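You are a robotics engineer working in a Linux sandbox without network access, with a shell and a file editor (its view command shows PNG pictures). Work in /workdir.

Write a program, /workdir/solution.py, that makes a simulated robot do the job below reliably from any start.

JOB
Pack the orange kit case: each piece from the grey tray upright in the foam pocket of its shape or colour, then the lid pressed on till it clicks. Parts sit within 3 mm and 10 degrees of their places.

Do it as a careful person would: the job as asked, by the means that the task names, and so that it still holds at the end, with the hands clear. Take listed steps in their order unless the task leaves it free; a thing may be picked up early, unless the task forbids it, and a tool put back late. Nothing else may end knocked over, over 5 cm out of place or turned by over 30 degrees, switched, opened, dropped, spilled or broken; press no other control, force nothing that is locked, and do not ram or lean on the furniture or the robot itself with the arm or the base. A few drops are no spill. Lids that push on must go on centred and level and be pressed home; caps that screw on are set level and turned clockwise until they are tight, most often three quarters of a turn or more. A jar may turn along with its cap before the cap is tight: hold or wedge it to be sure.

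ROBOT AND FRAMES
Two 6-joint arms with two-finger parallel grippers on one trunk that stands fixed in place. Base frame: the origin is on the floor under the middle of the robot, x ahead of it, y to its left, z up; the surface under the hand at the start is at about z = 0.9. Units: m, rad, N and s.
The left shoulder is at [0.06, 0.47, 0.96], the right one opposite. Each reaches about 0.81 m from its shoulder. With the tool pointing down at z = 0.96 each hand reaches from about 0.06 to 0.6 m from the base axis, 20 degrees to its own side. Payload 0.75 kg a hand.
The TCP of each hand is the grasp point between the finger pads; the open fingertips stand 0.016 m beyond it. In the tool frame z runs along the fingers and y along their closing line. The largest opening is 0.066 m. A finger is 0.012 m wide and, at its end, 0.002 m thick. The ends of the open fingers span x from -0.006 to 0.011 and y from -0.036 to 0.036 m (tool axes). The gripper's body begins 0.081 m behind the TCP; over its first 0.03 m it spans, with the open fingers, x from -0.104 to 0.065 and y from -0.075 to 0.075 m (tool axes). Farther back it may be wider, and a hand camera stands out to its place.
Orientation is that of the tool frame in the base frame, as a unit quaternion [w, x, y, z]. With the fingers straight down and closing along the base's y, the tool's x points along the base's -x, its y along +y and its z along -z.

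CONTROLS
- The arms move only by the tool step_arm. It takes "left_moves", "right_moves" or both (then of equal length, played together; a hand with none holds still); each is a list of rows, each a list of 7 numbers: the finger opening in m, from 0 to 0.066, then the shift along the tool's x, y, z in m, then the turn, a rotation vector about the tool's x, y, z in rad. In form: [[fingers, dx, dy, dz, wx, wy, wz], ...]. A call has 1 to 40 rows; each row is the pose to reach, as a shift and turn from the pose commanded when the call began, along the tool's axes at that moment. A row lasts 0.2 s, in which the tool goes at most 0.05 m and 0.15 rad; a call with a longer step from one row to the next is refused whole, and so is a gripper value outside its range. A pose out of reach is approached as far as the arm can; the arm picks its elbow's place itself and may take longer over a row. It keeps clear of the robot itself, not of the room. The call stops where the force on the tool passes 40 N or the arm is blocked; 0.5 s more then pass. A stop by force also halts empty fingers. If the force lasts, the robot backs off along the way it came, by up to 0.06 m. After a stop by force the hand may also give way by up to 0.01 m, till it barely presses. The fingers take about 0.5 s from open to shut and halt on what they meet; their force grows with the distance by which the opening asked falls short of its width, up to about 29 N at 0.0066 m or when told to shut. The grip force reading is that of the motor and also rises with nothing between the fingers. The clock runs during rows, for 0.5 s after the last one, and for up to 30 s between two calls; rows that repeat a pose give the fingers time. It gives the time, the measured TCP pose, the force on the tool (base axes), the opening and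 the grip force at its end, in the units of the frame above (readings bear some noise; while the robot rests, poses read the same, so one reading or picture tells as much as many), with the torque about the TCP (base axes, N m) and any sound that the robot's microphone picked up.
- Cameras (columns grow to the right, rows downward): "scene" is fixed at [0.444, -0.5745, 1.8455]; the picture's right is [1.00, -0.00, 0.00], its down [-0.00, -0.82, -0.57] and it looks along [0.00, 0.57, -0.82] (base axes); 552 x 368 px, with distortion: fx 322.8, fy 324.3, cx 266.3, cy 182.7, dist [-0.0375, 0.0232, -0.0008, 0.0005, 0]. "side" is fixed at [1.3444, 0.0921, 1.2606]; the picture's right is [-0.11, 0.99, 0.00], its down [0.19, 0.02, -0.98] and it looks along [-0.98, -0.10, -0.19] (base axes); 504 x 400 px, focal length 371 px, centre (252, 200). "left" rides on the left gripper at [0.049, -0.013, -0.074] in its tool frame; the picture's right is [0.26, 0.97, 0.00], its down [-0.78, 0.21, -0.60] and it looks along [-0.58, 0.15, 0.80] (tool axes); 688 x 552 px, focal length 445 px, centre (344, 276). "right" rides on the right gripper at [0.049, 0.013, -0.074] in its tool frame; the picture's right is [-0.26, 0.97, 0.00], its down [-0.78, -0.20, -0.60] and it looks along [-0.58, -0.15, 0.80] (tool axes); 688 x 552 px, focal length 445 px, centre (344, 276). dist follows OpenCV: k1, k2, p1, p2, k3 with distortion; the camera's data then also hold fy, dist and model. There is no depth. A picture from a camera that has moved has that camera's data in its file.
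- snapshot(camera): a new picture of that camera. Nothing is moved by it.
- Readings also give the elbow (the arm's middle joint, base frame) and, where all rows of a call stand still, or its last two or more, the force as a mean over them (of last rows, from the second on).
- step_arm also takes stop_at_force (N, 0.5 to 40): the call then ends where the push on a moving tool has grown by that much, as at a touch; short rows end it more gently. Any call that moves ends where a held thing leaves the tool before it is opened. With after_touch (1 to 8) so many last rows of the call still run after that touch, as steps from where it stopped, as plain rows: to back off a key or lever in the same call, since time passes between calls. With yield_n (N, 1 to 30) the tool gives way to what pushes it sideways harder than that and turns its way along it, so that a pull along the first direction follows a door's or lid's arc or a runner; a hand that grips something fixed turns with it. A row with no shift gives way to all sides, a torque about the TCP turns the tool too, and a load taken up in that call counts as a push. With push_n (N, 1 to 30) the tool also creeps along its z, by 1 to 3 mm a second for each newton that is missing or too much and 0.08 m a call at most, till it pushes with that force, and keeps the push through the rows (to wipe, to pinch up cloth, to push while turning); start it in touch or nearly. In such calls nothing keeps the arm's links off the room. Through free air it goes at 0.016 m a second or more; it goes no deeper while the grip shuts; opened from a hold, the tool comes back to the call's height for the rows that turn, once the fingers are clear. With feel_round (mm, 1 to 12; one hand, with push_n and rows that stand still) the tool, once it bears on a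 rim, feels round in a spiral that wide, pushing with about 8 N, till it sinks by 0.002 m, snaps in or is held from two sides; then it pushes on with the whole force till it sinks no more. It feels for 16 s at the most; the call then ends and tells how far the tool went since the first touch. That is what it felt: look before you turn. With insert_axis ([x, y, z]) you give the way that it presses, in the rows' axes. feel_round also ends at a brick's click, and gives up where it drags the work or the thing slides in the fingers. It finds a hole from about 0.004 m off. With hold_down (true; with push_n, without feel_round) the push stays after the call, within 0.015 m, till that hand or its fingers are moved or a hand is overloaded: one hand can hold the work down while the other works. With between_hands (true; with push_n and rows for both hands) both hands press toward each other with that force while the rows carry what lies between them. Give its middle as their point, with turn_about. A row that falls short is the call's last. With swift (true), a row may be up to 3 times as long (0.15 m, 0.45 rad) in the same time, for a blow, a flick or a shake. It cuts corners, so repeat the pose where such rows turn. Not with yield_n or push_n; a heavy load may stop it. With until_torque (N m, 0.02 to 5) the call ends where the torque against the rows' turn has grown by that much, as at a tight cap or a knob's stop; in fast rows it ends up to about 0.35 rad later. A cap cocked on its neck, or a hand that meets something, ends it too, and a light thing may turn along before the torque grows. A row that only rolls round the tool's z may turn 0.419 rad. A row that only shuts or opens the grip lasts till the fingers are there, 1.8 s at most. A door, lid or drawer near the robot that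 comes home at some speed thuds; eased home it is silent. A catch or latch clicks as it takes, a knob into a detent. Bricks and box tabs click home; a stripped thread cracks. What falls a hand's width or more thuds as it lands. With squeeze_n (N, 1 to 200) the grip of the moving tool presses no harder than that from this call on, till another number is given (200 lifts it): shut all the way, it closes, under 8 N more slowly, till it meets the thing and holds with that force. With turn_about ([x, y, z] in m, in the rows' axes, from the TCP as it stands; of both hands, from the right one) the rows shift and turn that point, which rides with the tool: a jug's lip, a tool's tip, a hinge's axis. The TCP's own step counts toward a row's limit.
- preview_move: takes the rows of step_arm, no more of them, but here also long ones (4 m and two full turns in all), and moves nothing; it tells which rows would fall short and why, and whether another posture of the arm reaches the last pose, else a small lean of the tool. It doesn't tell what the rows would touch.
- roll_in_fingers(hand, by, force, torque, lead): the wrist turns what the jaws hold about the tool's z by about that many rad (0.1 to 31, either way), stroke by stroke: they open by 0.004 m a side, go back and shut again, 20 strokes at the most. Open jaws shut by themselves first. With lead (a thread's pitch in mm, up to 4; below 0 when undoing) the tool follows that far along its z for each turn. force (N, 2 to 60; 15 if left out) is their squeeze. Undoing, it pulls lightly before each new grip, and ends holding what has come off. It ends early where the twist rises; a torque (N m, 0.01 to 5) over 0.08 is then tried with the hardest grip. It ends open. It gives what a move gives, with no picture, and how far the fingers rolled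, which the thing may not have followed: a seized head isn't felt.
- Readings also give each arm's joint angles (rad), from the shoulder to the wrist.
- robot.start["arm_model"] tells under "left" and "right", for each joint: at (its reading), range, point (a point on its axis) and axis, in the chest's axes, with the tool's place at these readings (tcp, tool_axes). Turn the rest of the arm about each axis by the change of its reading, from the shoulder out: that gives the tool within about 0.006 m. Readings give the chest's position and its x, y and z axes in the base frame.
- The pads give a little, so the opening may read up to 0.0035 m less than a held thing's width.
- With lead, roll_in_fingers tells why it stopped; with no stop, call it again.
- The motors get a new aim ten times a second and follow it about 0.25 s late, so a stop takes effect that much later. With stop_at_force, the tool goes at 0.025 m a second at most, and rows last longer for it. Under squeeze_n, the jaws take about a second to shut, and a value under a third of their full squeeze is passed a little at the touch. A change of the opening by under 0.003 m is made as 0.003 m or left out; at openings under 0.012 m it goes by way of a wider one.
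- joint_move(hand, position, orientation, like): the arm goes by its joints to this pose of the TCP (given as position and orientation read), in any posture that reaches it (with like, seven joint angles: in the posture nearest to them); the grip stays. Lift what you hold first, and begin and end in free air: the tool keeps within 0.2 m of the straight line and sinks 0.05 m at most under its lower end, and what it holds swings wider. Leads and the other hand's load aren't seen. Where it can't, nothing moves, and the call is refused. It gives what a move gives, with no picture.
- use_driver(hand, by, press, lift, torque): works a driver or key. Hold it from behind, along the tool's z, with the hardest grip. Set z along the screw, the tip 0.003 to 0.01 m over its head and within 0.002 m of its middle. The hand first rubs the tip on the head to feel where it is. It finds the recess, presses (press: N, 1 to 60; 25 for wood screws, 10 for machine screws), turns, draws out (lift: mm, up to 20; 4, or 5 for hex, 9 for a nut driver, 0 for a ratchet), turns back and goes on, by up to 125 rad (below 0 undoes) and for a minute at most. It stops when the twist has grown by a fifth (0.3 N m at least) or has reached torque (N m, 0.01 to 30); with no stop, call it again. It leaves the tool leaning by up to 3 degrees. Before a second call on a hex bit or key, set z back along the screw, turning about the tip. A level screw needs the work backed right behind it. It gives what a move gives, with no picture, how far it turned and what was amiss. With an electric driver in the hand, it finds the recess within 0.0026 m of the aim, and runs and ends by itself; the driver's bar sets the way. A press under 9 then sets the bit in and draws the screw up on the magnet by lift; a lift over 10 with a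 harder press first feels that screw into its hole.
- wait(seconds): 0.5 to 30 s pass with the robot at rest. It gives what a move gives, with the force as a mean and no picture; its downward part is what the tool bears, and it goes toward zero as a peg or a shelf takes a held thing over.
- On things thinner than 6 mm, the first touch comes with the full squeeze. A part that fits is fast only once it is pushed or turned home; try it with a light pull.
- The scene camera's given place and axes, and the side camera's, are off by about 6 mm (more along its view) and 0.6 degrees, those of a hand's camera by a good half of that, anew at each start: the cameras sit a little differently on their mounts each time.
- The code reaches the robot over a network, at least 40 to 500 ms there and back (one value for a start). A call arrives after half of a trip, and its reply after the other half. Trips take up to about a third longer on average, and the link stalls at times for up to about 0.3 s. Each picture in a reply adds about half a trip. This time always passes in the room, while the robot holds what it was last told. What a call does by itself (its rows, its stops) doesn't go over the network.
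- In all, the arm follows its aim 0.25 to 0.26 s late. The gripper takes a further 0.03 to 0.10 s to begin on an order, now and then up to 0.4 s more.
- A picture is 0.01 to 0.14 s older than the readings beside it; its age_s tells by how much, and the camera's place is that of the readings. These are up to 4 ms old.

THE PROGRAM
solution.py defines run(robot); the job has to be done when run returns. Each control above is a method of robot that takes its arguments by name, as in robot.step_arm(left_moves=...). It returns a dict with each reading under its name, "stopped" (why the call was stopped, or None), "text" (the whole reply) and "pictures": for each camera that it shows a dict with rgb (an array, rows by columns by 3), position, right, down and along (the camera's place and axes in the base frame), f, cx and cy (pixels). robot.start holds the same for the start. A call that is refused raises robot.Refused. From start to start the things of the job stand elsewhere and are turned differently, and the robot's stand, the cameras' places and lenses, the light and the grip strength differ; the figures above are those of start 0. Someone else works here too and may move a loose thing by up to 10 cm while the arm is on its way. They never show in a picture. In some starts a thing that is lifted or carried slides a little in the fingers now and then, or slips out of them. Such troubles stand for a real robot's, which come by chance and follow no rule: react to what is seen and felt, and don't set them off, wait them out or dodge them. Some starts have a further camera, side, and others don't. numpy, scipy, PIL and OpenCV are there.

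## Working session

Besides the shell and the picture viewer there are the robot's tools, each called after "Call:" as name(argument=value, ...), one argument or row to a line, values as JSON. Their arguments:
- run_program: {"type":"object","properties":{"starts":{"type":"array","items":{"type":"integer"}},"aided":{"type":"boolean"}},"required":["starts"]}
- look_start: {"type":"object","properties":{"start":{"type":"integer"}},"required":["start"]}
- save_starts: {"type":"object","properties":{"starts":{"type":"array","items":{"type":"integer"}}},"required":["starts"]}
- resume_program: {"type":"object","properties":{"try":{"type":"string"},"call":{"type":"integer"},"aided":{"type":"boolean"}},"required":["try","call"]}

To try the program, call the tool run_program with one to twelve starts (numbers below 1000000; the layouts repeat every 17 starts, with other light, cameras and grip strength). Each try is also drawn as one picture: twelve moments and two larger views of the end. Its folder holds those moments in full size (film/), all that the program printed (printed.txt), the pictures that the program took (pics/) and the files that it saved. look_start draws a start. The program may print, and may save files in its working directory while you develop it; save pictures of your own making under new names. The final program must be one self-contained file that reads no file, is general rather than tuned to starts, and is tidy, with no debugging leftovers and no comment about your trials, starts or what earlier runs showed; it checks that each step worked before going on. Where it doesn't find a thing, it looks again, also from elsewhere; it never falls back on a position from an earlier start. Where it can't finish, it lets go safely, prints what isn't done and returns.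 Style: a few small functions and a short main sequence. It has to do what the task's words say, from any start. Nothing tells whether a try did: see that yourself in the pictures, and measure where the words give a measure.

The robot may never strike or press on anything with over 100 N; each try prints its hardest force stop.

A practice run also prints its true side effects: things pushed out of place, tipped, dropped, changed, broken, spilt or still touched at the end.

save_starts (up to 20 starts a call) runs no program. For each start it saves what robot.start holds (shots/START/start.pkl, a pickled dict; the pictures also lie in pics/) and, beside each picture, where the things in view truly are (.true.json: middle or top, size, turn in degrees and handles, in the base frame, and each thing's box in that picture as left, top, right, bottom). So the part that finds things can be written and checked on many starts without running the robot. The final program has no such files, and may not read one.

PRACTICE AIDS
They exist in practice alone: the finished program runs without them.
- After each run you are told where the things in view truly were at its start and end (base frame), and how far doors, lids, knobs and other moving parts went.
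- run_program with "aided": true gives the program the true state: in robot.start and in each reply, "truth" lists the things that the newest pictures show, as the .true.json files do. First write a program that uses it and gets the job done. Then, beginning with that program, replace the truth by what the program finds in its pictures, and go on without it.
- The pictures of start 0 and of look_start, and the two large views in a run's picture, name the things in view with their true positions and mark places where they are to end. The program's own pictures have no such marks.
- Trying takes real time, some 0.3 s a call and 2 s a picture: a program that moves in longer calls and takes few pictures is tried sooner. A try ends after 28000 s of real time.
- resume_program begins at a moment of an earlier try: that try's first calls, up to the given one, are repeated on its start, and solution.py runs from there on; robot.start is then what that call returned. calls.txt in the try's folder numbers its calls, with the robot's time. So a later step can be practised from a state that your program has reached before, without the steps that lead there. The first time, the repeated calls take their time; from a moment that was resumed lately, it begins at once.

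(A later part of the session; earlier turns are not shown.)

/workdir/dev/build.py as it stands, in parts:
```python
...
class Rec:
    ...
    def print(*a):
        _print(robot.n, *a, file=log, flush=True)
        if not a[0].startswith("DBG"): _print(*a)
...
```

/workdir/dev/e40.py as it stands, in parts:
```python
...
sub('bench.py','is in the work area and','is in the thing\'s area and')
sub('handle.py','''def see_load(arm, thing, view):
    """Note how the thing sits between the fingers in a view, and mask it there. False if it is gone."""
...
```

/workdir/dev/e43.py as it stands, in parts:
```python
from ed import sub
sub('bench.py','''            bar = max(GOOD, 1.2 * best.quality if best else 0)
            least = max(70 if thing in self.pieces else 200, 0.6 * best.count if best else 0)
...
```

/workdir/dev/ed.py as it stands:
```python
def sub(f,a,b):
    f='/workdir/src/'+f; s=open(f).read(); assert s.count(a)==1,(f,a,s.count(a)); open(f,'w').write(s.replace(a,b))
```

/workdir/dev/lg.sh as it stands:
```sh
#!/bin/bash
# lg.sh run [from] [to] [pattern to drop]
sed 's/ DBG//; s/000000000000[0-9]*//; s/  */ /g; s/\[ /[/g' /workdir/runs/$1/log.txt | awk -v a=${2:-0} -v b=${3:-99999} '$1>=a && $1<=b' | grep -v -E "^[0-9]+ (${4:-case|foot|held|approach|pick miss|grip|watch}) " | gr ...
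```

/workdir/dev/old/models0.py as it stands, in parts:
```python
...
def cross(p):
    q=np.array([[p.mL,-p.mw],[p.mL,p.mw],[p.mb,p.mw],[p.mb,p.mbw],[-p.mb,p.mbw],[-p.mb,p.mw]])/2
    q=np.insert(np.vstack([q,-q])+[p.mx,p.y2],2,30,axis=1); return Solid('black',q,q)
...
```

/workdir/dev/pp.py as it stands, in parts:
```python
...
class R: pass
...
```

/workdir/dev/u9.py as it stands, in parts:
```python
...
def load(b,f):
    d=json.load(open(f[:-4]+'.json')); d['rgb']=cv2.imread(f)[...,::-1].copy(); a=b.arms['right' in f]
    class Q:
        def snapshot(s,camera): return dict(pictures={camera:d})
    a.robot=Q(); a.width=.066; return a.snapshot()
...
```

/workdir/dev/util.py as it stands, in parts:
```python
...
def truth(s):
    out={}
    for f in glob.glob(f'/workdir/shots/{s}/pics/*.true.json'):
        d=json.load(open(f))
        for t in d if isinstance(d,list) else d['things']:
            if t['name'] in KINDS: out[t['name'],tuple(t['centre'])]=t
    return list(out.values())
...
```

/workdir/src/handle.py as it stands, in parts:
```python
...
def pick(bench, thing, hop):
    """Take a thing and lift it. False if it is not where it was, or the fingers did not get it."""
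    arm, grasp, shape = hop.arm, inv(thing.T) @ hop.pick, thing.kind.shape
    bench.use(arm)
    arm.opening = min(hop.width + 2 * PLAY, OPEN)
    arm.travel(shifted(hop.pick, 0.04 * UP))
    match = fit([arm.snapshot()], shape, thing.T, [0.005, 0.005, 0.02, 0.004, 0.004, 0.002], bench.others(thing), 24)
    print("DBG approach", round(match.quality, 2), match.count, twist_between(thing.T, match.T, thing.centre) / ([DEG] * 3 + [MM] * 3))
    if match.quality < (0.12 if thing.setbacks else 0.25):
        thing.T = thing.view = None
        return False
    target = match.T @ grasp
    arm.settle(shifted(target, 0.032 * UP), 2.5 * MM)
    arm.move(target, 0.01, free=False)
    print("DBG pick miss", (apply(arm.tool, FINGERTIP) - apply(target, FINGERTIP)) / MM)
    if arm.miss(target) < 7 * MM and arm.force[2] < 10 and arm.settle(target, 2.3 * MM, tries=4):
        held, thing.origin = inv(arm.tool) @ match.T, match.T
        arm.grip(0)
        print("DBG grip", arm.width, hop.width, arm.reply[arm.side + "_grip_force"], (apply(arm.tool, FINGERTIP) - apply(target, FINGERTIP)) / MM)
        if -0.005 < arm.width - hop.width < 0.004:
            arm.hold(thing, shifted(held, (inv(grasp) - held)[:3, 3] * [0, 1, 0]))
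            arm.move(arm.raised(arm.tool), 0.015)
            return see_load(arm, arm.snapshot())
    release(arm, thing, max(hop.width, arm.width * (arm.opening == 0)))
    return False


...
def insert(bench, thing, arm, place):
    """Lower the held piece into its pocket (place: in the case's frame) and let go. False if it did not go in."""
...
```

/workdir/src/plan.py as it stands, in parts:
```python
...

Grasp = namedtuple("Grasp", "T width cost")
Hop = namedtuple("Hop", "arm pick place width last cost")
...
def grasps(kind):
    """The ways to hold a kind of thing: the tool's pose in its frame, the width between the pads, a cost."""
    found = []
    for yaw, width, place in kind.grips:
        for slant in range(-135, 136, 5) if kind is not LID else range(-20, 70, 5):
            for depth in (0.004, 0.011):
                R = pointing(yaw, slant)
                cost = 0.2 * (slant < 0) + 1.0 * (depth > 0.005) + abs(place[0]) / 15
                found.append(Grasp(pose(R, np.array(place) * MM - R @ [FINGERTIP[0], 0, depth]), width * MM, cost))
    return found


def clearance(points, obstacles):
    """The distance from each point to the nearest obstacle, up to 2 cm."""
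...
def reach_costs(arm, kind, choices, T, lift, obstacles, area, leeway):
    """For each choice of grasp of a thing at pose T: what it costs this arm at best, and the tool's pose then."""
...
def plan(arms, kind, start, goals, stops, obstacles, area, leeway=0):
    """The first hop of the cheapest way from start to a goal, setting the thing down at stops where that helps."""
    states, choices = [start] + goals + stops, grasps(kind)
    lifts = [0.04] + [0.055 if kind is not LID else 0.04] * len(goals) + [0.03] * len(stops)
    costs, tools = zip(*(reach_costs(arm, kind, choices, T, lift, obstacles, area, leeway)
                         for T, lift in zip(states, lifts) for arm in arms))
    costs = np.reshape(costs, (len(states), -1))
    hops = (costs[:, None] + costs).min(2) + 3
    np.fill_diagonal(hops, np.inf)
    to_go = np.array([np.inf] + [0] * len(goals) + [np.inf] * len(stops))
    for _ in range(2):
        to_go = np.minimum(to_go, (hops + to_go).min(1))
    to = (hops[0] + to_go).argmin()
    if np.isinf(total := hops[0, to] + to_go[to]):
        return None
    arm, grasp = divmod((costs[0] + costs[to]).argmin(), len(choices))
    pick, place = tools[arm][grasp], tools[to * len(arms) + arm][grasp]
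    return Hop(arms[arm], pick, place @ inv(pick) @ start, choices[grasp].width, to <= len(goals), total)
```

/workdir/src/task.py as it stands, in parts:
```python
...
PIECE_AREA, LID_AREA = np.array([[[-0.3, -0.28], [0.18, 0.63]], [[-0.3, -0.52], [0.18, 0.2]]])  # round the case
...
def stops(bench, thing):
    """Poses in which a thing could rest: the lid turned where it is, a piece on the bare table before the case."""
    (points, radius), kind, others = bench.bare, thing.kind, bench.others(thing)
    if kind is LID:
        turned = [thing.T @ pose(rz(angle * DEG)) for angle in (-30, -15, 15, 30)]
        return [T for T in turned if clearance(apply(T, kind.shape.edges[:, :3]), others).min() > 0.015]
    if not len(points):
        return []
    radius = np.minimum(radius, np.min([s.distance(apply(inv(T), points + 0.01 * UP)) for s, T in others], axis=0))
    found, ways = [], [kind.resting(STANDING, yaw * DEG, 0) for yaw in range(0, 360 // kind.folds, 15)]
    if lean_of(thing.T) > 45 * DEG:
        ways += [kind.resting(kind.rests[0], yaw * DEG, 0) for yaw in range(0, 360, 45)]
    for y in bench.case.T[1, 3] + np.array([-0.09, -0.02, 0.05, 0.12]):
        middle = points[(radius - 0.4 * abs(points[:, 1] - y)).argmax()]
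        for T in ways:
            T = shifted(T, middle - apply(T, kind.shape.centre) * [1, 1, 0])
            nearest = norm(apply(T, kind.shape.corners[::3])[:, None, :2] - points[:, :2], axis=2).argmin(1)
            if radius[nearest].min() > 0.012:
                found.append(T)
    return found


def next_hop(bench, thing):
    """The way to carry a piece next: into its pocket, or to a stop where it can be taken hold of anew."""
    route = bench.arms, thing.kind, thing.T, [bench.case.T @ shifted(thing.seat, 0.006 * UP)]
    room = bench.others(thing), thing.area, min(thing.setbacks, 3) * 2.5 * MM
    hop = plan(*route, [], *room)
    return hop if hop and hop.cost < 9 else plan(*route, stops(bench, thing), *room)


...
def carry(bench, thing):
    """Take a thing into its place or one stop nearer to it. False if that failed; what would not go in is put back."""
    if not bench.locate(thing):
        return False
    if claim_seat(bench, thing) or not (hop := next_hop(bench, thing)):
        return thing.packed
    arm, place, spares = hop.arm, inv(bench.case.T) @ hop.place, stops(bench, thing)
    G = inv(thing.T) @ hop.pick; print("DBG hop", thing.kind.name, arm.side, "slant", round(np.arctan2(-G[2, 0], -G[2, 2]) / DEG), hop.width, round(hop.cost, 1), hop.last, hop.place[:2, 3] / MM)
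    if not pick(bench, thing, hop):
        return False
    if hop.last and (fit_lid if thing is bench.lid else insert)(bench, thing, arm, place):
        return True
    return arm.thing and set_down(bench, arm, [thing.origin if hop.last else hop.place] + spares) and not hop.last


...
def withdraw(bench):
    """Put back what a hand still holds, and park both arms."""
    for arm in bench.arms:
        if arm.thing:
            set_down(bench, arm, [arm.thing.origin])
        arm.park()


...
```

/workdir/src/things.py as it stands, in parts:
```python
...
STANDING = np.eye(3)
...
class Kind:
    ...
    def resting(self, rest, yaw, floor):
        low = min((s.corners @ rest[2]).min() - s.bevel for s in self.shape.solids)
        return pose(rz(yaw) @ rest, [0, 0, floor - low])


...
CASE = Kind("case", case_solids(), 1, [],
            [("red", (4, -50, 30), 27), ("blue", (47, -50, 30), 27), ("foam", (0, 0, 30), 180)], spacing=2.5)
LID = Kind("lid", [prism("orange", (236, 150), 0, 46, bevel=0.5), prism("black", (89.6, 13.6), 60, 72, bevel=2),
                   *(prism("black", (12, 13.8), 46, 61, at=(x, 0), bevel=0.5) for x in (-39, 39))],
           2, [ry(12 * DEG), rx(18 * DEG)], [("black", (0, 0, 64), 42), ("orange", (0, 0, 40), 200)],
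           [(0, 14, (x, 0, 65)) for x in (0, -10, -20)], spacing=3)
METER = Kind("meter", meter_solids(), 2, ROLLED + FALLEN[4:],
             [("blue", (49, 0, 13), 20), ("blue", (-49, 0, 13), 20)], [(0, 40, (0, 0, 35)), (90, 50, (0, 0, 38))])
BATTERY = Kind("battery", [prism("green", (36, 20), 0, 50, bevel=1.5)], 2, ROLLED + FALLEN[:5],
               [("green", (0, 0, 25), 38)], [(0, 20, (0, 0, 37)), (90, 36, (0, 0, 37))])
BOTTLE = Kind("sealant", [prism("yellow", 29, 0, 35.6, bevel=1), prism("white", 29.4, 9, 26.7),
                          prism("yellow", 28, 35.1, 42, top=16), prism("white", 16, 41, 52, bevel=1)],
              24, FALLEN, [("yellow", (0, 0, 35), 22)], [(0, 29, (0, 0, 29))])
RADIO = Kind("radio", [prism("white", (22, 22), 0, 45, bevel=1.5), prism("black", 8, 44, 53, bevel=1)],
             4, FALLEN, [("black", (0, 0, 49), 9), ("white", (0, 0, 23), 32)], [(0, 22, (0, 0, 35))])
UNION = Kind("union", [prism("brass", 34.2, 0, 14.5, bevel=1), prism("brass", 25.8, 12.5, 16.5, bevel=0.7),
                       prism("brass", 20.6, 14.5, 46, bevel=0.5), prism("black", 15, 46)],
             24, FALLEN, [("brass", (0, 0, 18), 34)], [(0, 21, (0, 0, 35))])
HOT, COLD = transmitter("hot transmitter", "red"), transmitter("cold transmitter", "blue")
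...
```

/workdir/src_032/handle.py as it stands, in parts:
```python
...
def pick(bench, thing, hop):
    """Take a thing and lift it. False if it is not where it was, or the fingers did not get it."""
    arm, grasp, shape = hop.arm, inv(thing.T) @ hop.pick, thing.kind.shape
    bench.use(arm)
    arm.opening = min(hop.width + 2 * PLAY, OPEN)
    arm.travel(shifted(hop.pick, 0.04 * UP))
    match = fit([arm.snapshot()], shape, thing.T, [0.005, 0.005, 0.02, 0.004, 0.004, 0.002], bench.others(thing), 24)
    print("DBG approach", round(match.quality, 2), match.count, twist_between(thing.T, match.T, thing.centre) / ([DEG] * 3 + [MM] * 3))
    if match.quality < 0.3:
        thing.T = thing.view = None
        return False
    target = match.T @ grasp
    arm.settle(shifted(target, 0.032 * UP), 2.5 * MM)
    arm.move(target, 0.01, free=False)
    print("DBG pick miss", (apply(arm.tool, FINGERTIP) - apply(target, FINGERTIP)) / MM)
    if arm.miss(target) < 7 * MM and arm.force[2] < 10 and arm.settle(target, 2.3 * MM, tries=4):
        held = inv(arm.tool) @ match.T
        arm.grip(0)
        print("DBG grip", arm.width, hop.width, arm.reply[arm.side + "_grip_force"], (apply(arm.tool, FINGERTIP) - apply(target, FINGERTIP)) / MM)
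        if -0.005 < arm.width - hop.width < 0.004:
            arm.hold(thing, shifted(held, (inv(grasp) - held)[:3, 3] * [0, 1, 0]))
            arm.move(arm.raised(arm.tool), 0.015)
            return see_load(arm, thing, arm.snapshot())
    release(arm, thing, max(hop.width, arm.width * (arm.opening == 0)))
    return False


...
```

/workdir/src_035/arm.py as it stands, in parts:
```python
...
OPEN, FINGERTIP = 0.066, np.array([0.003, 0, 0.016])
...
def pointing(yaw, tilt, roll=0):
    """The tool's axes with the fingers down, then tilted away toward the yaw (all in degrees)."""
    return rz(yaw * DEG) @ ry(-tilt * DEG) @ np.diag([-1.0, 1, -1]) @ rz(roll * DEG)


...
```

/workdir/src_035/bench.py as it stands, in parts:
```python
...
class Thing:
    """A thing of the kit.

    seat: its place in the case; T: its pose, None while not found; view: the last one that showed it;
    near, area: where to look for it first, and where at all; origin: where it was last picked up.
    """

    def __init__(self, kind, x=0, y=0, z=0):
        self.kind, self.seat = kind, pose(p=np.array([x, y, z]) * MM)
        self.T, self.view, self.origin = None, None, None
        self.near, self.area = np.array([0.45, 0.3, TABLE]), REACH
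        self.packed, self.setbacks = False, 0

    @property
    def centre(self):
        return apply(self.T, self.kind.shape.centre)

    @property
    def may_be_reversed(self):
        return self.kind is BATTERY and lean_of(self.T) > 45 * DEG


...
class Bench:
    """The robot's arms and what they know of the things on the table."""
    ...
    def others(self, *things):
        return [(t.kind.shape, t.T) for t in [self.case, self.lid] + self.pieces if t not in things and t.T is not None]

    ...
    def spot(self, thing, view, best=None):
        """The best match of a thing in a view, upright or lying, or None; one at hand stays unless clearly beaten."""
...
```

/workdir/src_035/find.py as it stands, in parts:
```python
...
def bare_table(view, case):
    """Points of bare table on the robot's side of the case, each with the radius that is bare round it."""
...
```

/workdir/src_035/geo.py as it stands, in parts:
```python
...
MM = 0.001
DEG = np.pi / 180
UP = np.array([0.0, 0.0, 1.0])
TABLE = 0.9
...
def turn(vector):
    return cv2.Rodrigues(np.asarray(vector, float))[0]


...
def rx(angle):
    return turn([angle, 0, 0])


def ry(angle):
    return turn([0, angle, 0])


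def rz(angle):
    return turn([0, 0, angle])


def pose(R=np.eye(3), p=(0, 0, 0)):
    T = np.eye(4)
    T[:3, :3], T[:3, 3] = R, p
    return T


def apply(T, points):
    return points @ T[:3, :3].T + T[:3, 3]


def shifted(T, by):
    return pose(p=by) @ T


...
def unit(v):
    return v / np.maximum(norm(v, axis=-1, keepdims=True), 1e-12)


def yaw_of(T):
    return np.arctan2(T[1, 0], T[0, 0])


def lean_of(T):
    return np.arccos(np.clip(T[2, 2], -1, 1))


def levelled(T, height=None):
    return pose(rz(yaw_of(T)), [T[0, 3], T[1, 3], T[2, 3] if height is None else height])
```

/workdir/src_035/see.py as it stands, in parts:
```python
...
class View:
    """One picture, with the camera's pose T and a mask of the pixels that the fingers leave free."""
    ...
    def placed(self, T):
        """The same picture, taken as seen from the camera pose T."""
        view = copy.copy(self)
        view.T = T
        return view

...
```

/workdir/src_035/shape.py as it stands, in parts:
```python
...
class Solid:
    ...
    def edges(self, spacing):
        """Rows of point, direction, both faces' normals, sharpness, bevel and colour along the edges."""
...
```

Call:
run_program(
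  starts=[45,34,53],
)

```text
start 45: the program ran to its end; ended at 1203 s after 526 calls; force stops 0; side effects: none; picture: runs/036_start45/film.png
truly, at the start (base frame, m): trial meter middle [0.558, 0.42, 0.927], turned -79.0 degrees; spare battery pack middle [0.516, 0.301, 0.929], turned -5.0 degrees; sealant bottle middle [0.474, 0.499, 0.926], turned 62.0 degrees; pipe union middle [0.572, 0.315, 0.927], turned -65.0 degrees; pipe union middle [0.539, 0.228, 0.927], turned -6.0 degrees; hot line transmitter middle [0.631, 0.285, 0.927], turned 73.0 degrees; cold line transmitter middle [0.496, 0.167, 0.926], turned -134.0 degrees; radio module middle [0.415, 0.474, 0.926], turned 26.0 degrees; orange case lid middle [0.501, -0.282, 0.936], turned -5.0 degrees; kit goods tray middle [0.525, 0.332, 0.905], turned -90.0 degrees; orange kit case middle [0.565, 0.02, 0.915], turned -90.0 degrees; flash button middle [0.677, -0.543, 0.943], slid to -0.0 (shut 0.0, open 0.002)
truly, at the end (base frame, m): trial meter middle [0.573, 0.063, 0.933], turned -90.0 degrees; spare battery pack middle [0.573, -0.026, 0.935], turned 90.0 degrees; sealant bottle middle [0.573, -0.075, 0.936], turned -25.0 degrees; pipe union middle [0.506, 0.104, 0.933], turned -90.0 degrees; pipe union middle [0.506, 0.058, 0.933], turned -21.0 degrees; hot line transmitter middle [0.505, 0.012, 0.936], turned 56.0 degrees; cold line transmitter middle [0.506, -0.032, 0.936], turned -122.0 degrees; radio module middle [0.505, -0.076, 0.936], turned 0.0 degrees; orange case lid middle [0.523, -0.09, 0.955], turned 28.0 degrees; kit goods tray middle [0.525, 0.332, 0.905], turned -90.0 degrees
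truly, parts that move: flash button slides from 0 (shut) to 2 (open) mm: -0 at the start, -0 to -0 on the way, -0 at the end; programmer lid turns from 0 (shut) to 105 (open) degrees: -0 at the start, -0 to -0 on the way, -0 at the end; brass union nut turns from 0 (shut) to 360 (open) degrees: 0 at the start, 0 to 0 on the way, 0 at the end; meter power button slides from 0 (shut) to 1 (open) mm: -0 at the start, -0 to -0 on the way, -0 at the end; hand pump plunger slides from 0 (shut) to 35 (open) mm: -0 at the start, -0 to -0 on the way, -0 at the end; logger rocker switch turns from -11 (shut) to 11 (open) degrees: -11 at the start, -11 to -11 on the way, -11 at the end; left double base unit door turns from 0 (shut) to 108 (open) degrees: 0 at the start, 0 to 0 on the way, 0 at the end; spare drawer slides from 0 (shut) to 105 (open) mm: 0 at the start, 0 to 0 on the way, 0 at the end
Not in place: lid
calls 526 real 1625

start 34: the program ran to its end; ended at 875 s after 395 calls; force stops 0; side effects: none; picture: runs/036_start34/film.png
truly, at the start (base frame, m): trial meter middle [0.52, 0.402, 0.927], turned -90.0 degrees; spare battery pack middle [0.423, 0.212, 0.929], turned 16.0 degrees; sealant bottle middle [0.364, 0.484, 0.926], turned 164.0 degrees; pipe union middle [0.488, 0.303, 0.927], turned 18.0 degrees; pipe union middle [0.425, 0.36, 0.927], turned 96.0 degrees; hot line transmitter middle [0.523, 0.246, 0.93], turned 139.0 degrees; cold line transmitter middle [0.461, 0.458, 0.93], turned 98.0 degrees; radio module middle [0.43, 0.41, 0.93], turned 149.0 degrees; orange case lid middle [0.541, -0.264, 0.938], turned 63.0 degrees; kit goods tray middle [0.475, 0.332, 0.905], turned -90.0 degrees; flash button middle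 [0.627, -0.543, 0.943], slid to -0.0 (shut 0.0, open 0.002); programmer lid middle [0.7, -0.5, 0.959], turned to -0.0 degrees (shut 0.0, open 105.0)
truly, at the end (base frame, m): trial meter middle [0.552, 0.068, 0.933], turned -90.0 degrees; spare battery pack middle [0.552, -0.021, 0.935], turned 90.0 degrees; sealant bottle middle [0.553, -0.071, 0.936], turned 105.0 degrees; pipe union middle [0.485, 0.063, 0.933], turned -11.0 degrees; pipe union middle [0.486, 0.111, 0.933], turned 36.0 degrees; hot line transmitter middle [0.485, 0.017, 0.936], turned 110.0 degrees; cold line transmitter middle [0.485, -0.027, 0.936], turned -66.0 degrees; radio module middle [0.485, -0.071, 0.936], turned 179.0 degrees; orange case lid middle [0.515, 0.02, 0.96], turned 90.0 degrees; kit goods tray middle [0.475, 0.332, 0.905], turned -90.0 degrees; flash button middle [0.627, -0.543, 0.943], slid to -0.0 (shut 0.0, open 0.002); failed resin print middle [0.627, 0.664, 0.917], turned -65.0 degrees
truly, parts that move: flash button slides from 0 (shut) to 2 (open) mm: -0 at the start, -0 to -0 on the way, -0 at the end; programmer lid turns from 0 (shut) to 105 (open) degrees: -0 at the start, -0 to -0 on the way, -0 at the end; brass union nut turns from 0 (shut) to 360 (open) degrees: 0 at the start, 0 to 0 on the way, 0 at the end; meter power button slides from 0 (shut) to 1 (open) mm: -0 at the start, -0 to -0 on the way, -0 at the end; spare drawer slides from 0 (shut) to 105 (open) mm: 0 at the start, 0 to 0 on the way, 0 at the end; board test button slides from 0 (shut) to 0 (open) mm: -0 at the start, -0 to -0 on the way, -0 at the end
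The case is packed and its lid has clicked shut.
calls 395 real 1312

start 53: the program ran to its end; ended at 915 s after 324 calls; force stops 0; side effects: none; picture: runs/036_start53/film.png
truly, at the start (base frame, m): trial meter middle [0.525, 0.254, 0.927], turned -91.0 degrees; spare battery pack middle [0.403, 0.063, 0.929], turned 70.0 degrees; sealant bottle middle [0.462, 0.293, 0.93], turned 57.0 degrees; pipe union middle [0.481, 0.167, 0.927], turned -175.0 degrees; pipe union middle [0.458, 0.237, 0.927], turned 94.0 degrees; hot line transmitter middle [0.494, 0.107, 0.93], turned 5.0 degrees; cold line transmitter middle [0.366, 0.135, 0.926], turned -179.0 degrees; radio module middle [0.409, 0.128, 0.93], turned 99.0 degrees; orange case lid middle [0.448, -0.399, 0.936], turned 86.0 degrees; kit goods tray middle [0.479, 0.184, 0.905], turned -91.0 degrees; orange kit case middle [0.515, -0.13, 0.915], turned -90.0 degrees
truly, at the end (base frame, m): trial meter middle [0.552, -0.083, 0.933], turned -90.0 degrees; spare battery pack middle [0.55, -0.173, 0.935], turned 90.0 degrees; sealant bottle middle [0.55, -0.222, 0.936], turned 42.0 degrees; pipe union middle [0.512, 0.001, 0.914], turned -62.0 degrees; pipe union middle [0.482, -0.042, 0.933], turned 45.0 degrees; hot line transmitter middle [0.482, -0.135, 0.936], turned -69.0 degrees; cold line transmitter middle [0.482, -0.179, 0.936], turned -149.0 degrees; radio module middle [0.482, -0.221, 0.936], turned 90.0 degrees; orange case lid middle [0.448, -0.398, 0.936], turned 86.0 degrees; flash button middle [0.627, -0.693, 0.943], slid to -0.0 (shut 0.0, open 0.002); failed resin print middle [0.627, 0.514, 0.917], turned -65.0 degrees; back nuts drawer middle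 [0.668, 0.65, 1.027], slid to 0.0 (shut 0.0, open 0.105)
truly, parts that move: back nuts drawer slides from 0 (shut) to 105 (open) mm: 0 at the start, 0 to 0 on the way, 0 at the end; spacers drawer slides from 0 (shut) to 105 (open) mm: 0 at the start, 0 to 0 on the way, 0 at the end; programmer lid turns from 0 (shut) to 105 (open) degrees: -0 at the start, -0 to -0 on the way, -0 at the end; brass union nut turns from 0 (shut) to 360 (open) degrees: 0 at the start, 0 to 0 on the way, 0 at the end; logger rocker switch turns from -11 (shut) to 11 (open) degrees: -11 at the start, -11 to -11 on the way, -11 at the end; meter power button slides from 0 (shut) to 1 (open) mm: -0 at the start, -0 to -0 on the way, -0 at the end; flash button slides from 0 (shut) to 2 (open) mm: -0 at the start, -0 to -0 on the way, -0 at the end
Not in place: union, lid
calls 324 real 1260
```

```bash
cd /workdir/dev; ./lg.sh 036_start45 0 9999 xx | awk '/hop lid/{f=1} f' | grep -v -E "^[0-9]+ (case|far)" | cut -c1-200 | head -70
```

```text
499 hop lid right slant 60 0.014 13.6 True [539.8 20.7]
502 approach 0.32 200 [0.3 -0.4 0.2 0.6 -0.1 0.6]
504 pick miss [-0.5 -1.6 -1.5]
505 grip 0.0156 0.014 21.7 [-0.6 -1.1 -1.4]
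507 held lid 0.41 0.41 151 [-0.1 0.1 -0.3 0.4 0.3 -2.3]
508 FAULT lid dropped 0.6809317324321773 [123.7 -15.2 146.5]
510 lost lid
513 found lid [529.8 -83.5 954.3] 10 0.6 357
515 locate lid 0.58 469 True [529.5 -83.7 953.9] 10.1
517 locate lid 0.66 435 True [529.4 -83.5 954.5] 10.4
519 locate lid 0.59 475 True [529.5 -83.5 954.4] 10.6
521 locate lid 0.62 433 True [529.7 -83.5 954.1] 10.4
523 locate lid 0.58 471 True [529.5 -83.5 954.1] 10.4
525 locate lid 0.68 433 True [529.3 -83.3 954.5] 10.3
526 Not in place: lid
```

```bash
cd /workdir/dev; ./lg.sh 036_start34 0 9999 xx | awk '/hop lid/{f=1} f' | grep -v -E "^[0-9]+ (case|far)" | cut -c1-200 | head -40; echo; ./lg.sh 036_start53 225 9999 'case|held|far' | cut -c1-150 | head -60
```

```text
345 hop lid right slant 50 0.014 10.0 True [512.7 26.1]
347 approach 0.22 221 [-0.1 -1.2 -0.1 0.4 0.9 -0.6]
349 found lid [542. -257.3 936.1] 2 0.61 402
351 locate lid 0.74 446 True [542.4 -257.7 935.8] 0.0
351 hop lid right slant 50 0.014 9.4 True [512.7 26.1]
353 approach 0.23 217 [-0.1 -0.8 0.1 1.9 4.9 -1.1]
355 pick miss [0. 1. -0.]
356 grip 0.0154 0.014 33.7 [0.2 1.1 -0.5]
358 held lid 0.25 0.31 140 [0.4 -0. -0.4 0.9 -0.5 -3.7]
359 FAULT lid dropped 0.8185621606647081 [54.2 15.7 92.3]
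361 lost lid
364 found lid [529.5 -34.3 969.7] 13 0.6 375
366 locate lid 0.62 365 True [529.7 -34.3 969.4] 13.5
366 hop lid right slant 50 0.014 11.0 True [512.7 26.1]
368 approach 0.38 211 [0.2 0.2 -0.3 0.8 -0.2 0.2]
370 pick miss [-0.1 0.6 1.5]
371 grip 0.0155 0.014 32.9 [-0. 0.8 1.1]
373 held lid 0.17 0.2 148 [0.3 0.8 0.3 1.4 -0.4 -2.5]
378 drift [0.2 -0.5 -0.2] [35. 51.3 26. 42.6 74. -58.4] [0.613, 0.902, 0.0, 0.44, 0.742, 1.297, -1.014] [-3.7 -2.2 -2.3] [0. -0.1 -0.4 0.4 -0.1 0.1]
378 watch 0.62 0.62 442 [-0.3 -0.2 0.8 -0.2 3.3 -0.7]
378 rim [-2.6 -0.5 67.5] [68.4 68.6 66.4 66.6]
383 drift [-0.2 -0.3 0.3] [33.2 49.2 36.8 48.5 69.1 -64.3] [0.579, 0.864, 0.0, 0.634, 0.843, 1.208, -1.119] [0.6 0.9 -0.9] [0.1 0.1 -0.6 0.5 0.1 0.2]
383 watch 0.63 0.63 442 [0.2 0.3 0. 0.1 0.5 -0. ]
383 rim [3.5 2.7 39.9] [31.3 40. 39.8 48.5]
386 drift [-0.2 -0.2 0. ] [34.8 46.3 44.8 47.8 62.7 -69.4] [0.607, 0.812, 0.0, 0.775, 0.833, 1.096, -1.21] [-6.5 -5.8 5.3] [0.1 0.1 -0.6 0.5 0.1 0.2]
386 watch 0.46 0.46 405 [-2. 0.8 -0.2 -0.9 1.9 0.9]
386 rim [-4.7 -0.4 25.5] [26.1 27.4 23.6 24.8]
387 press 10 [-0.7 -0.2 5.7] [0. 0.1 0.1 -0.1 -0.1 -0. ] False
388 press 15 [-1.1 0.1 10.8] [-0.1 0.1 0.1 -0.3 -0.2 -0.1] False
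389 press 20 [2.7 2.2 17.7] [-0.1 0.1 0.1 -0.3 -0.3 -0.3] False
390 heard: snap
390 press 25 [3.3 2.1 22.8] [-0.3 0. 0.2 -0.3 -0.2 -1.3] True
395 The case is packed and its lid has clicked shut.

225 foot [0.3 -0. 3.9] [-0.1 0.1 0.1] [0.6 0.4 0.9]
226 foot [0.4 -0.8 -9.6] [-0.1 0.2 -0. ] [0.8 0.2 0.2]
227 foot [0.2 -0.3 -12.2] [0.1 0.1 -0.2] [-2.9 -2.4 7.3]
233 seated radio 0.71 309 [0.2 0. -0.1 -0.5 0.8 -1.4]
237 locate union 0.54 247 True [483.5 166.7 927.2] 0.0
237 hop union left slant 45 0.021 7.7 True [485.4 -90.5]
239 approach 0.42 122 [-0.1 -0.1 -0.1 1.1 -0. 0.4]
241 pick miss [-0.5 0.3 0.2]
242 grip 0.0195 0.021 32.9 [-0.4 0.3 0.1]
245 STOP step_arm stopped in row 21 (left hand): the held thing left the tool; the commanded pose is now the measured one
246 lost union
251 found union [514.6 -0.3 914.3] 102 0.57 151
253 locate union 0.53 247 True [461.4 236.3 927.4] 0.0
253 hop union left slant 35 0.021 6.4 True [485.8 -42.5]
255 approach 0.38 148 [0.2 -0. -0. 1.3 -0.1 -2.1]
257 pick miss [-0.3 -0.7 0. ]
258 grip 0.0211 0.021 33.1 [1.1 -0.2 0.6]
265 foot [-0.3 -0.6 5.3] [0.1 0.3 0.3] [3.3 -3.8 -0.8]
266 foot [0.5 -0.6 -11. ] [-0.1 0.2 -0.1] [2.8 -1.6 -0.1]
267 foot [0.5 -0.8 -16.2] [-0.2 0.2 -0.2] [1.9 -3. -0.6]
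273 seated union 0.6 203 [0.9 1.5 0.1 -2.3 0.7 0.7]
275 locate meter 0.72 556 True [370.8 -24.8 921.9] 0.0
275 hop meter right slant 30 0.05 6.2 True [552.9 -84.6]
278 approach 0.57 421 [-0.1 -0.1 -0.1 0.2 -0.7 -0.2]
280 pick miss [-0.6 -0.2 0.3]
281 grip 0.0496 0.05 32.8 [-0.2 -0.2 0.4]
291 foot [0.1 0.1 6. ] [0.1 -0.2 -0. ] [3.9 3.9 -1.3]
292 foot [-0.3 3.2 0.1] [0.2 -1.5 0.2] [0.1 -0.4 4.3]
292 foot [-0.3 3.2 0.1] [0.2 -1.5 0.2] [0.1 -0.4 4.3]
300 foot [0.2 -0.2 5.1] [0.2 0.1 -0.1] [-2.9 -2. -2.9]
301 foot [-1.2 1.7 2.4] [0.3 -1.1 0.3] [1.4 1.6 6.6]
301 foot [-1.2 1.7 2.4] [0.3 -1.1 0.3] [1.4 1.6 6.6]
302 STOP step_arm stopped in row 5 (right hand): it sank and bears again, or is held from two sides; the commanded pose is now the measured one
302 foot [0.2 -2.6 -15.2] [1.7 -1.2 0.4] [-0.9 -1.2 -0.6]
303 foot [-0.4 -1.4 -15.9] [-0. -0.1 0.2] [-5.8 -4. 2.8]
311 seated meter 0.59 696 [-0. -0.6 0.1 1.3 0.9 -0.3]
313 locate union 0.55 128 True [513. -0.7 913.4] 101.9
315 locate union 0.54 154 True [512.9 -1.4 914.2] 102.6
317 locate union 0.65 145 True [512.8 -1.4 914.3] 102.4
319 locate union 0.55 154 True [512.8 -1.3 914.2] 102.5
321 locate union 0.64 148 True [512.8 -1.3 914.2] 102.5
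323 locate union 0.54 154 True [512.8 -1.3 914.2] 102.4
324 Not in place: union, lid
```

```bash
cd /workdir/dev; cat > u40.py <<'E'
from pp import *
np.set_printoptions(precision=1,suppress=True,linewidth=160)
rng=np.random.default_rng(int(sys.argv[2]) if len(sys.argv)>2 else 0)
LEAN={'union':102,'hot transmitter':92,'cold transmitter':92,'sealant':90,'radio':90,'battery':90}
def setup(s):
    r=R(); r.start=pickle.load(open(f'/workdir/shots/{s}/start.pkl','rb')); b=Bench(r); tr=truth(s)
    c=[t for t in tr if t['name']=='orange kit case']
    scene=View(r.start['pictures']['scene']); m=b.spot(b.case,scene)
    cx,cy=(c[0]['centre'][:2] if c else m.T[:2,3]); case=pose(rz(-90*DEG),[cx,cy,.9])
    b.bare=bare_table(scene.placed(case@inv(m.T)@scene.T),case)
    b.lid.area=case[:2,3]+LID_AREA
    for p in b.pieces: p.area=case[:2,3]+PIECE_AREA
    b.case.T=pose(rz(-90*DEG),[min(cx,max(cx-.04,.52)),cy,.9]); b.starts={}
    for t in tr:
        k=KINDS[t['name']]
        for th in b.pieces+[b.lid]:
            if th.kind is k and th not in b.starts:
                T=pose(rz(t['yaw']*DEG)); b.starts[th]=pose(T[:3,:3],[*t['centre'][:2],.9+.003*(k is not LID)]); break
    return b
def sample_state(b):
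    th=b.pieces[rng.integers(8)]
    for p in b.pieces: p.packed=rng.random()<.5 or p not in b.starts; p.T=b.case.T@p.seat if p.packed else b.starts[p]
    b.lid.T=b.starts.get(b.lid); th.packed=False; k=th.kind
    while True:
        rest=ry(LEAN[k.name]*DEG) if k.name in LEAN and rng.random()<(.5 if k is BATTERY else 1) else rx(90*DEG) if k is BATTERY or rng.random()<.6 else STANDING
        T=k.resting(rest,rng.uniform(0,7),0); xy=b.case.T[:2,3]+[rng.uniform(-.16,.08),rng.uniform(-.13,.4)]
        T=shifted(T,np.r_[xy,.9]-apply(T,k.shape.centre)*[1,1,0]); loc=apply(inv(b.case.T),np.r_[xy,.9])
        on=abs(loc[0])<.105 and abs(loc[1])<.062
        if on: T=shifted(T,.0305*UP)
        pts=apply(T,k.shape.edges[:,:3]); g=clearance(pts,b.others(th)).min(); g2=clearance(pts,[o for o in b.others(th) if not(on and o[0] is CASE.shape)]).min()
        if g>0 and (g2<.004 or rng.random()<.15): th.T=T; return th,on,g2
if __name__=='__main__':
    n=bad=0
    for s in (0,2,4,7,11,13,14):
        b=setup(s)
        for i in range(int(sys.argv[1])):
            th,on,g=sample_state(b); t0=time.time(); res=[]
            for sb in (0,3):
                th.setbacks=sb; h=next_hop(b,th)
                if h: break
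            th.setbacks=0; n+=1; bad+=not h
            if not h: print(s,th.kind.name,'on' if on else 'off',round(g/MM),th.centre/MM,(th.centre-b.case.T[:3,3])[:2]/MM,'axis',th.T[:3,2],'%.1fs'%(time.time()-t0))
    print(n,bad)
E
time python u40.py 20
```

```text
0 battery on 0 [556.9 -74.7 940.5] [ 41.9 -94.7] axis [ 0.4 -0.9  0. ] 3.8s
0 radio off 2 [526.1 269.9 911. ] [ 11.1 249.9] axis [1.  0.1 0. ] 2.5s
2 battery off 3 [479.6 134.1 918. ] [-35.4 264.1] axis [ 1.  -0.2  0. ] 3.8s
2 battery off 20 [591.  249.7 918. ] [ 76.  379.7] axis [0.2 1.  0. ] 3.9s
11 cold transmitter off 3 [525.2 269.4 912. ] [  0.2 249.4] axis [ 0.8  0.6 -0. ] 4.5s
13 union off 1 [ 603.2 -109.   914.8] [  78.2 -129. ] axis [ 0.9  0.5 -0.2] 4.6s
14 battery on 4 [ 604.5 -124.6  940.5] [ 29.5 -44.6] axis [-0.8  0.6  0. ] 3.3s
14 union off 2 [ 652.6 -209.9  914.8] [  77.6 -129.9] axis [ 0.9  0.5 -0.2] 3.8s
14 battery off 20 [425.3  43.5 918. ] [-149.7  123.5] axis [0.8 0.5 0. ] 3.1s
140 9
real	6m24.578s
user	6m34.956s
sys	0m0.577s
```

```bash
cd /workdir/dev; python - <<'E'
from ed import sub
sub('plan.py','''    found = []
    for yaw, width, place in kind.grips:
        for slant in range(-135, 136, 5) if kind is not LID else range(-20, 70, 5):
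            for depth in (0.004, 0.011):
                R = pointing(yaw, slant)
                cost = 0.2 * (slant < 0) + 1.0 * (depth > 0.005) + abs(place[0]) / 15
                found.append(Grasp(pose(R, np.array(place) * MM - R @ [FINGERTIP[0], 0, depth]), width * MM, cost))
    return found
''','''    slants = range(-20, 70, 5) if kind is LID else range(-135, 136, 5)
    holds = [(pointing(yaw, slant), width, np.array(place), 0.2 * (slant < 0) + abs(place[0]) / 15)
             for yaw, width, place in kind.grips for slant in slants]
    if kind is not LID:
        length = 2 * kind.shape.centre[2] / MM
        holds += [(rx(side * DEG) @ pointing(0, slant), length, length / 2 * UP, 6)
                  for side in (90, -90) for slant in range(0, 360 // kind.folds, 5)]
    return [Grasp(pose(R, place * MM - R @ [FINGERTIP[0], 0, depth]), width * MM, cost + (depth > 0.005))
            for R, width, place, cost in holds for depth in (0.004, 0.011)]
''')
sub('plan.py','''"""The ways to hold a kind of thing: the tool's pose in its frame, the width between the pads, a cost."""''','''"""The ways to hold a kind of thing: by its grips at any slant or, for a fallen piece, end to end."""''')
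sub('plan.py','''Grasp = namedtuple("Grasp", "T width cost")''','''Grasp = namedtuple("Grasp", "T width cost")  # T: the tool's pose in the thing's frame''')
sub('task.py','''        turned = [thing.T @ pose(rz(angle * DEG)) for angle in (-30, -15, 15, 30)]''','''        turned = [levelled(T, TABLE) @ pose(rz(angle * DEG)) for T in [thing.T] + thing.origins for angle in range(-30, 31, 15)]''')
sub('task.py','''        ways += [kind.resting(kind.rests[0], yaw * DEG, 0) for yaw in range(0, 360, 45)]''','''        lying = thing.T[:3, :3] if abs(lean_of(thing.T) / DEG - 90) < 20 else kind.rests[0]
        ways += [kind.resting(lying, yaw * DEG, 0) for yaw in range(0, 360, 45)]''')
sub('task.py','''the lid turned where it is, a piece''','''the lid turned where it is or was, a piece''')
sub('task.py','[thing.origin if hop.last','[thing.origins[-1] if hop.last')
sub('task.py','[arm.thing.origin])','arm.thing.origins[-1:])')
sub('handle.py','''        held, thing.origin = inv(arm.tool) @ match.T, match.T
''','''        held = inv(arm.tool) @ match.T
        thing.origins.append(match.T)
''')
sub('bench.py','self.T, self.view, self.origin = None, None, None','self.T, self.view, self.origins = None, None, []')
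sub('bench.py','origin: where it was last picked up.','origins: where it has been picked up.')
E
grep -n "origin" ../src/*.py | cut -c1-150; python -c "
import sys; sys.path.insert(0,'/workdir/src')
from task import *
for k in (METER,BATTERY,BOTTLE,RADIO,UNION,HOT): print(k.name,k.shape.centre/MM,k.shape.corners[:,2].min()/MM,k.shape.corners[:,2].max()/MM)
"
sed -i 's/if g>0 and (g2<.004 or rng.random()<.15)/if g>0 and (g2<.003 or rng.random()<.06)/' u40.py; (python u40.py 16 1 > /tmp/a.txt & python u40.py 16 2 > /tmp/b.txt; wait); cat /tmp/a.txt /tmp/b.txt
```

```text
../src/bench.py:12:    near, area: where to look for it first, and where at all; origins: where it has been picked up.
../src/bench.py:17:        self.T, self.view, self.origins = None, None, []
../src/handle.py:64:        thing.origins.append(match.T)
../src/shape.py:52:    """What a thing looks like: solids in its own frame, whose origin is the middle of its foot."""
../src/task.py:58:        turned = [levelled(T, TABLE) @ pose(rz(angle * DEG)) for T in [thing.T] + thing.origins for angle in range(-30, 31, 15)]
../src/task.py:131:    return arm.thing and set_down(bench, arm, [thing.origins[-1] if hop.last else hop.place] + spares) and not hop.last
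../src/task.py:164:            set_down(bench, arm, arm.thing.origins[-1:])
meter [ 0.     0.    22.732] 0.9639999999999989 44.5
battery [ 0.  0. 25.] 1.5 48.5
sealant [ 0.  0. 26.] 1.0 51.0
radio [ 0.    0.   26.75] 1.5 52.0
union [ 0.    0.   23.25] 1.0 45.5
hot transmitter [ 0.  0. 26.] 1.0 51.0
13 meter off 5 [379.5 291.7 919.8] [-145.5  271.7] axis [ 0.3 -0.9  0. ] 2.1s
13 meter on 1 [586.5 -60.  950.2] [ 61.5 -80. ] axis [ 0.2 -1.   0. ] 2.3s
14 hot transmitter off 3 [598.2  52.4 912. ] [ 23.2 132.4] axis [ 1.  0. -0.] 4.9s
14 meter off 20 [584.3 312.6 919.8] [  9.3 392.6] axis [ 1.  -0.3  0. ] 1.8s
112 4
0 radio on 2 [565.7 -52.4 941.5] [ 50.7 -72.4] axis [0.8 0.6 0. ] 3.4s
2 battery on 2 [ 565.6 -188.9  940.5] [ 50.6 -58.9] axis [ 1.  -0.3  0. ] 5.1s
11 meter off 14 [587.6 357.2 919.8] [ 62.6 337.2] axis [0.6 0.8 0. ] 1.8s
14 radio on 2 [581.9   4.3 941.5] [ 6.9 84.3] axis [ 1.  -0.2  0. ] 2.9s
112 4
```

```bash
cd /workdir/dev; cat > u41.py <<'E'
from u40 import *
b=setup(14); th=b.pieces[0]
for p in b.pieces: p.T=b.case.T@p.seat
b.lid.T=b.starts.get(b.lid)
for xy,ax in (((584,312),(1,-.3)),((587,357),(.6,.8)),((480,250),(1,0)),((480,250),(-1,0)),((480,250),(0,1)),((480,250),(0,-1))):
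    T=METER.resting(rx(90*DEG),np.arctan2(ax[1],ax[0])+np.pi/2,0); T=shifted(T,np.r_[np.array(xy)*MM,.9]-apply(T,METER.shape.centre)*[1,1,0]); th.T=T
    ch=grasps(METER); c,t=reach_costs(b.arms[0],METER,ch,T,.04,b.others(th),th.area,0)
    ok=np.isfinite(c); h=next_hop(b,th); st=stops(b,th)
    print(xy,T[:3,2],{w:int(sum(ok[k] for k,g in enumerate(ch) if round(g.width/MM)==w)) for w in (40,50,45)},len(st),sum(lean_of(s)>.5 for s in st),h and (round(h.cost,1),h.width,h.last,round(lean_of(h.place)/DEG)))
E
python u41.py
```

```text
(584, 312) [ 1.  -0.3  0. ] {40: 0, 50: 5, 45: 75} 9 0 None
(587, 357) [0.6 0.8 0. ] {40: 0, 50: 21, 45: 42} 15 6 None
(480, 250) [ 1. -0.  0.] {40: 0, 50: 29, 45: 78} 15 6 None
(480, 250) [-1.  0.  0.] {40: 0, 50: 51, 45: 78} 15 6 None
(480, 250) [0. 1. 0.] {40: 0, 50: 51, 45: 61} 15 6 None
(480, 250) [ 0. -1.  0.] {40: 0, 50: 47, 45: 61} 15 6 None
```

```bash
cd /workdir/dev; cat >> u41.py <<'E'
print(b.case.T[:3,3],b.bare[1].max())
def sl(c): 
    return [int(round(np.arctan2(*(g.T[:3,2]@np.array([[0,0],[1,0],[0,-1]])))/DEG)) for g,x in zip(ch,c) if np.isfinite(x) and round(g.width/MM)==50][::2], sum(np.isfinite(x) for g,x in zip(ch,c) if round(g.width/MM)==40)
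print('start',sl(c))
for s in [b.case.T@shifted(th.seat,.006*UP)]+st:
    print(s[:2,3]/MM,round(lean_of(s)/DEG),round(yaw_of(s)/DEG),[ (lambda r:((min(r[0]),max(r[0])) if r[0] else None,int(r[1])))(sl(reach_costs(a,METER,ch,s,.03,b.others(th),th.area,0)[0])) for a in b.arms])
E
python u41.py | tail -19
```

```text
(480, 250) [ 0. -1.  0.] {40: 0, 50: 47, 45: 61} 15 6 None
[ 0.6 -0.1  0.9] 0.056
start ([-110, -100, -95, -90, -85, -80, -75, -70, -65, -60, -55, -50, 45, 50, 55, 60, 65, 70, 75, 80, 85, 90, 100, 110], np.int64(0))
[613. -32.] 0 -90 [(None, 0), ((-55, 55), 0)]
[ 459. -172.] 0 75 [(None, 0), ((-50, 65), 36)]
[ 459. -172.] 0 90 [(None, 0), ((-50, 65), 37)]
[ 459. -172.] 0 105 [(None, 3), ((-50, 65), 40)]
[ 436.3 -172. ] 90 90 [(None, 0), ((-110, 105), 0)]
[ 481.7 -172. ] 90 -90 [(None, 0), ((-110, 110), 0)]
[ 459. -100.] 0 75 [((-50, 65), 0), ((-50, 65), 47)]
[ 459. -100.] 0 90 [(None, 11), ((-50, 65), 46)]
[ 459. -100.] 0 105 [(None, 17), ((-50, 65), 40)]
[ 436.3 -100. ] 90 90 [(None, 0), ((-110, 110), 0)]
[ 481.7 -100. ] 90 -90 [(None, 0), ((-100, 100), 0)]
[459. -32.] 0 75 [((-50, 65), 8), ((-50, 65), 41)]
[459. -32.] 0 90 [((-50, 65), 24), ((-50, 65), 35)]
[459. -32.] 0 105 [((65, 65), 29), ((-50, 65), 25)]
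[436.3 -32. ] 90 90 [(None, 0), ((-110, 105), 0)]
[481.7 -32. ] 90 -90 [((-60, 60), 0), ((-80, 85), 0)]
```

```bash
cd /workdir/dev; cat >> u41.py <<'E'
def S(c): return [(int(round(np.arctan2(g.T[1,2],-g.T[2,2])/DEG)),int(round(g.T[:3,2]@(np.array([0,0,.038])-g.T[:3,3])/MM))) for g,x in zip(ch,c) if np.isfinite(x) and round(g.width/MM)==50]
print('XX start',S(c))
g=b.case.T@shifted(th.seat,.006*UP)
for lift in (.03,.055): print('XX goal',lift,S(reach_costs(b.arms[1],METER,ch,g,lift,b.others(th),th.area,0)[0]))
for s in st[-5:-3]: print('XX stop',[S(reach_costs(a,METER,ch,s,.03,b.others(th),th.area,0)[0]) for a in b.arms])
E
python u41.py | grep XX
```

```text
XX start [(-110, 11), (-105, 11), (-100, 11), (-95, 4), (-95, 11), (-90, 4), (-90, 11), (-85, 4), (-85, 11), (-80, 4), (-80, 11), (-75, 4), (-75, 11), (-70, 4), (-70, 11), (-65, 4), (-65, 11), (-60, 4), (-60, 11), (-55, 4), (-55, 11), (-50, 4), (-50, 11), (-45, 4), (45, 4), (50, 4), (50, 11), (55, 4), (55, 11), (60, 4), (60, 11), (65, 4), (65, 11), (70, 4), (70, 11), (75, 4), (75, 11), (80, 4), (80, 11), (85, 4), (85, 11), (90, 4), (90, 11), (95, 11), (100, 11), (105, 11), (110, 11)]
XX goal 0.03 [(-55, 4), (-55, 11), (55, 11)]
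XX goal 0.055 []
XX stop [[(-50, 4), (-50, 11), (-45, 4), (-45, 11), (-40, 4), (-40, 11), (-35, 4), (-35, 11), (-30, 4), (-30, 11), (30, 4), (30, 11), (35, 4), (35, 11), (40, 4), (40, 11), (45, 4), (45, 11), (50, 4), (50, 11), (55, 4), (55, 11), (60, 4), (60, 11), (65, 4), (65, 11)], [(-50, 4), (-50, 11), (-45, 4), (-45, 11), (-40, 4), (-40, 11), (-35, 4), (-35, 11), (-30, 4), (-30, 11), (-25, 4), (-25, 11), (-20, 4), (-20, 11), (20, 4), (20, 11), (25, 4), (25, 11), (30, 4), (30, 11), (35, 4), (35, 11), (40, 4), (40, 11), (45, 4), (45, 11), (50, 4), (50, 11), (55, 4), (55, 11), (60, 4), (60, 11), (65, 4), (65, 11)]]
XX stop [[(-50, 4), (-50, 11), (-45, 4), (-45, 11), (-40, 4), (-40, 11), (-35, 4), (-35, 11), (40, 4), (40, 11), (45, 4), (45, 11), (50, 4), (50, 11), (55, 4), (55, 11), (60, 4), (60, 11), (65, 4), (65, 11)], [(-50, 4), (-50, 11), (-45, 4), (-45, 11), (-40, 4), (-40, 11), (-35, 4), (-35, 11), (-30, 4), (-30, 11), (-25, 4), (-25, 11), (-20, 4), (-20, 11), (-15, 4), (-15, 11), (15, 4), (15, 11), (20, 4), (20, 11), (25, 4), (25, 11), (30, 4), (30, 11), (35, 4), (35, 11), (40, 4), (40, 11), (45, 4), (45, 11), (50, 4), (50, 11), (55, 4), (55, 11), (60, 4), (60, 11), (65, 4), (65, 11)]]
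```

```bash
cd /workdir/dev; python - <<'E'
from ed import sub
sub('plan.py','''[0.055 if kind is not LID else 0.04] * len(goals)''','''[(0.04 if kind is LID else 0.055) - 4 * leeway] * len(goals)''')
E
python u41.py | head -6
cat > u42.py <<'E'
from u40 import *
# lid moved on the table, or dropped leaning on the case
n=bad=0
for s in (0,2,4,7,11,13,14):
    b=setup(s); lid=b.lid
    for p in b.pieces: p.T=b.case.T@p.seat; p.packed=True
    if lid not in b.starts: continue
    for i in range(14):
        lid.origins=[]
        if i<6:
            a=rng.uniform(0,7); T=shifted(b.starts[lid],.1*np.array([np.cos(a),np.sin(a),0]))@pose(rz(rng.normal(0,.3)))
            if clearance(apply(T,LID.shape.edges[:,:3]),b.others(lid)).min()<0: continue
        else:
            lid.origins=[b.starts[lid]]; f=rng.uniform(.3,1); p=(1-f)*b.starts[lid][:3,3]+f*b.case.T[:3,3]+rng.normal(0,.015,3)*[1,1,0]
            y0=yaw_of(b.starts[lid])%np.pi; yaw=(1-f)*y0+f*np.pi/2+rng.normal(0,.2)
            d=unit(b.case.T[:3,3]-p); ax=np.cross(d,UP); T=pose(turn(ax*rng.uniform(8,20)*DEG)@rz(yaw),p+[0,0,.02+.02*f])
        lid.T=T
        for sb in (0,3):
            lid.setbacks=sb; h=next_hop(b,lid)
            if h: break
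        n+=1; bad+=not h
        if not h: print(s,i,T[:3,3]/MM,round(yaw_of(T)/DEG),T[:3,2])
print(n,bad)
E
python u42.py
```

```text
(584, 312) [ 1.  -0.3  0. ] {40: 0, 50: 5, 45: 75} 9 0 None
(587, 357) [0.6 0.8 0. ] {40: 0, 50: 21, 45: 42} 15 6 None
(480, 250) [ 1. -0.  0.] {40: 0, 50: 29, 45: 78} 15 6 None
(480, 250) [-1.  0.  0.] {40: 0, 50: 51, 45: 78} 15 6 None
(480, 250) [0. 1. 0.] {40: 0, 50: 51, 45: 61} 15 6 None
(480, 250) [ 0. -1.  0.] {40: 0, 50: 47, 45: 61} 15 6 None
11 9 [563.3  -2.2 937.5] 84 [ 0.3 -0.2  0.9]
14 0 [ 669.2 -372.5  900. ] 101 [0. 0. 1.]
14 4 [ 620.5 -471.3  900. ] 88 [0. 0. 1.]
14 11 [ 569.  -107.4  937.6] 115 [-0.1 -0.3  0.9]
88 4
```

```bash
cd /workdir/dev; python build.py 3500; cd ..; python -c "import solution"
```

```text
(no output)
```

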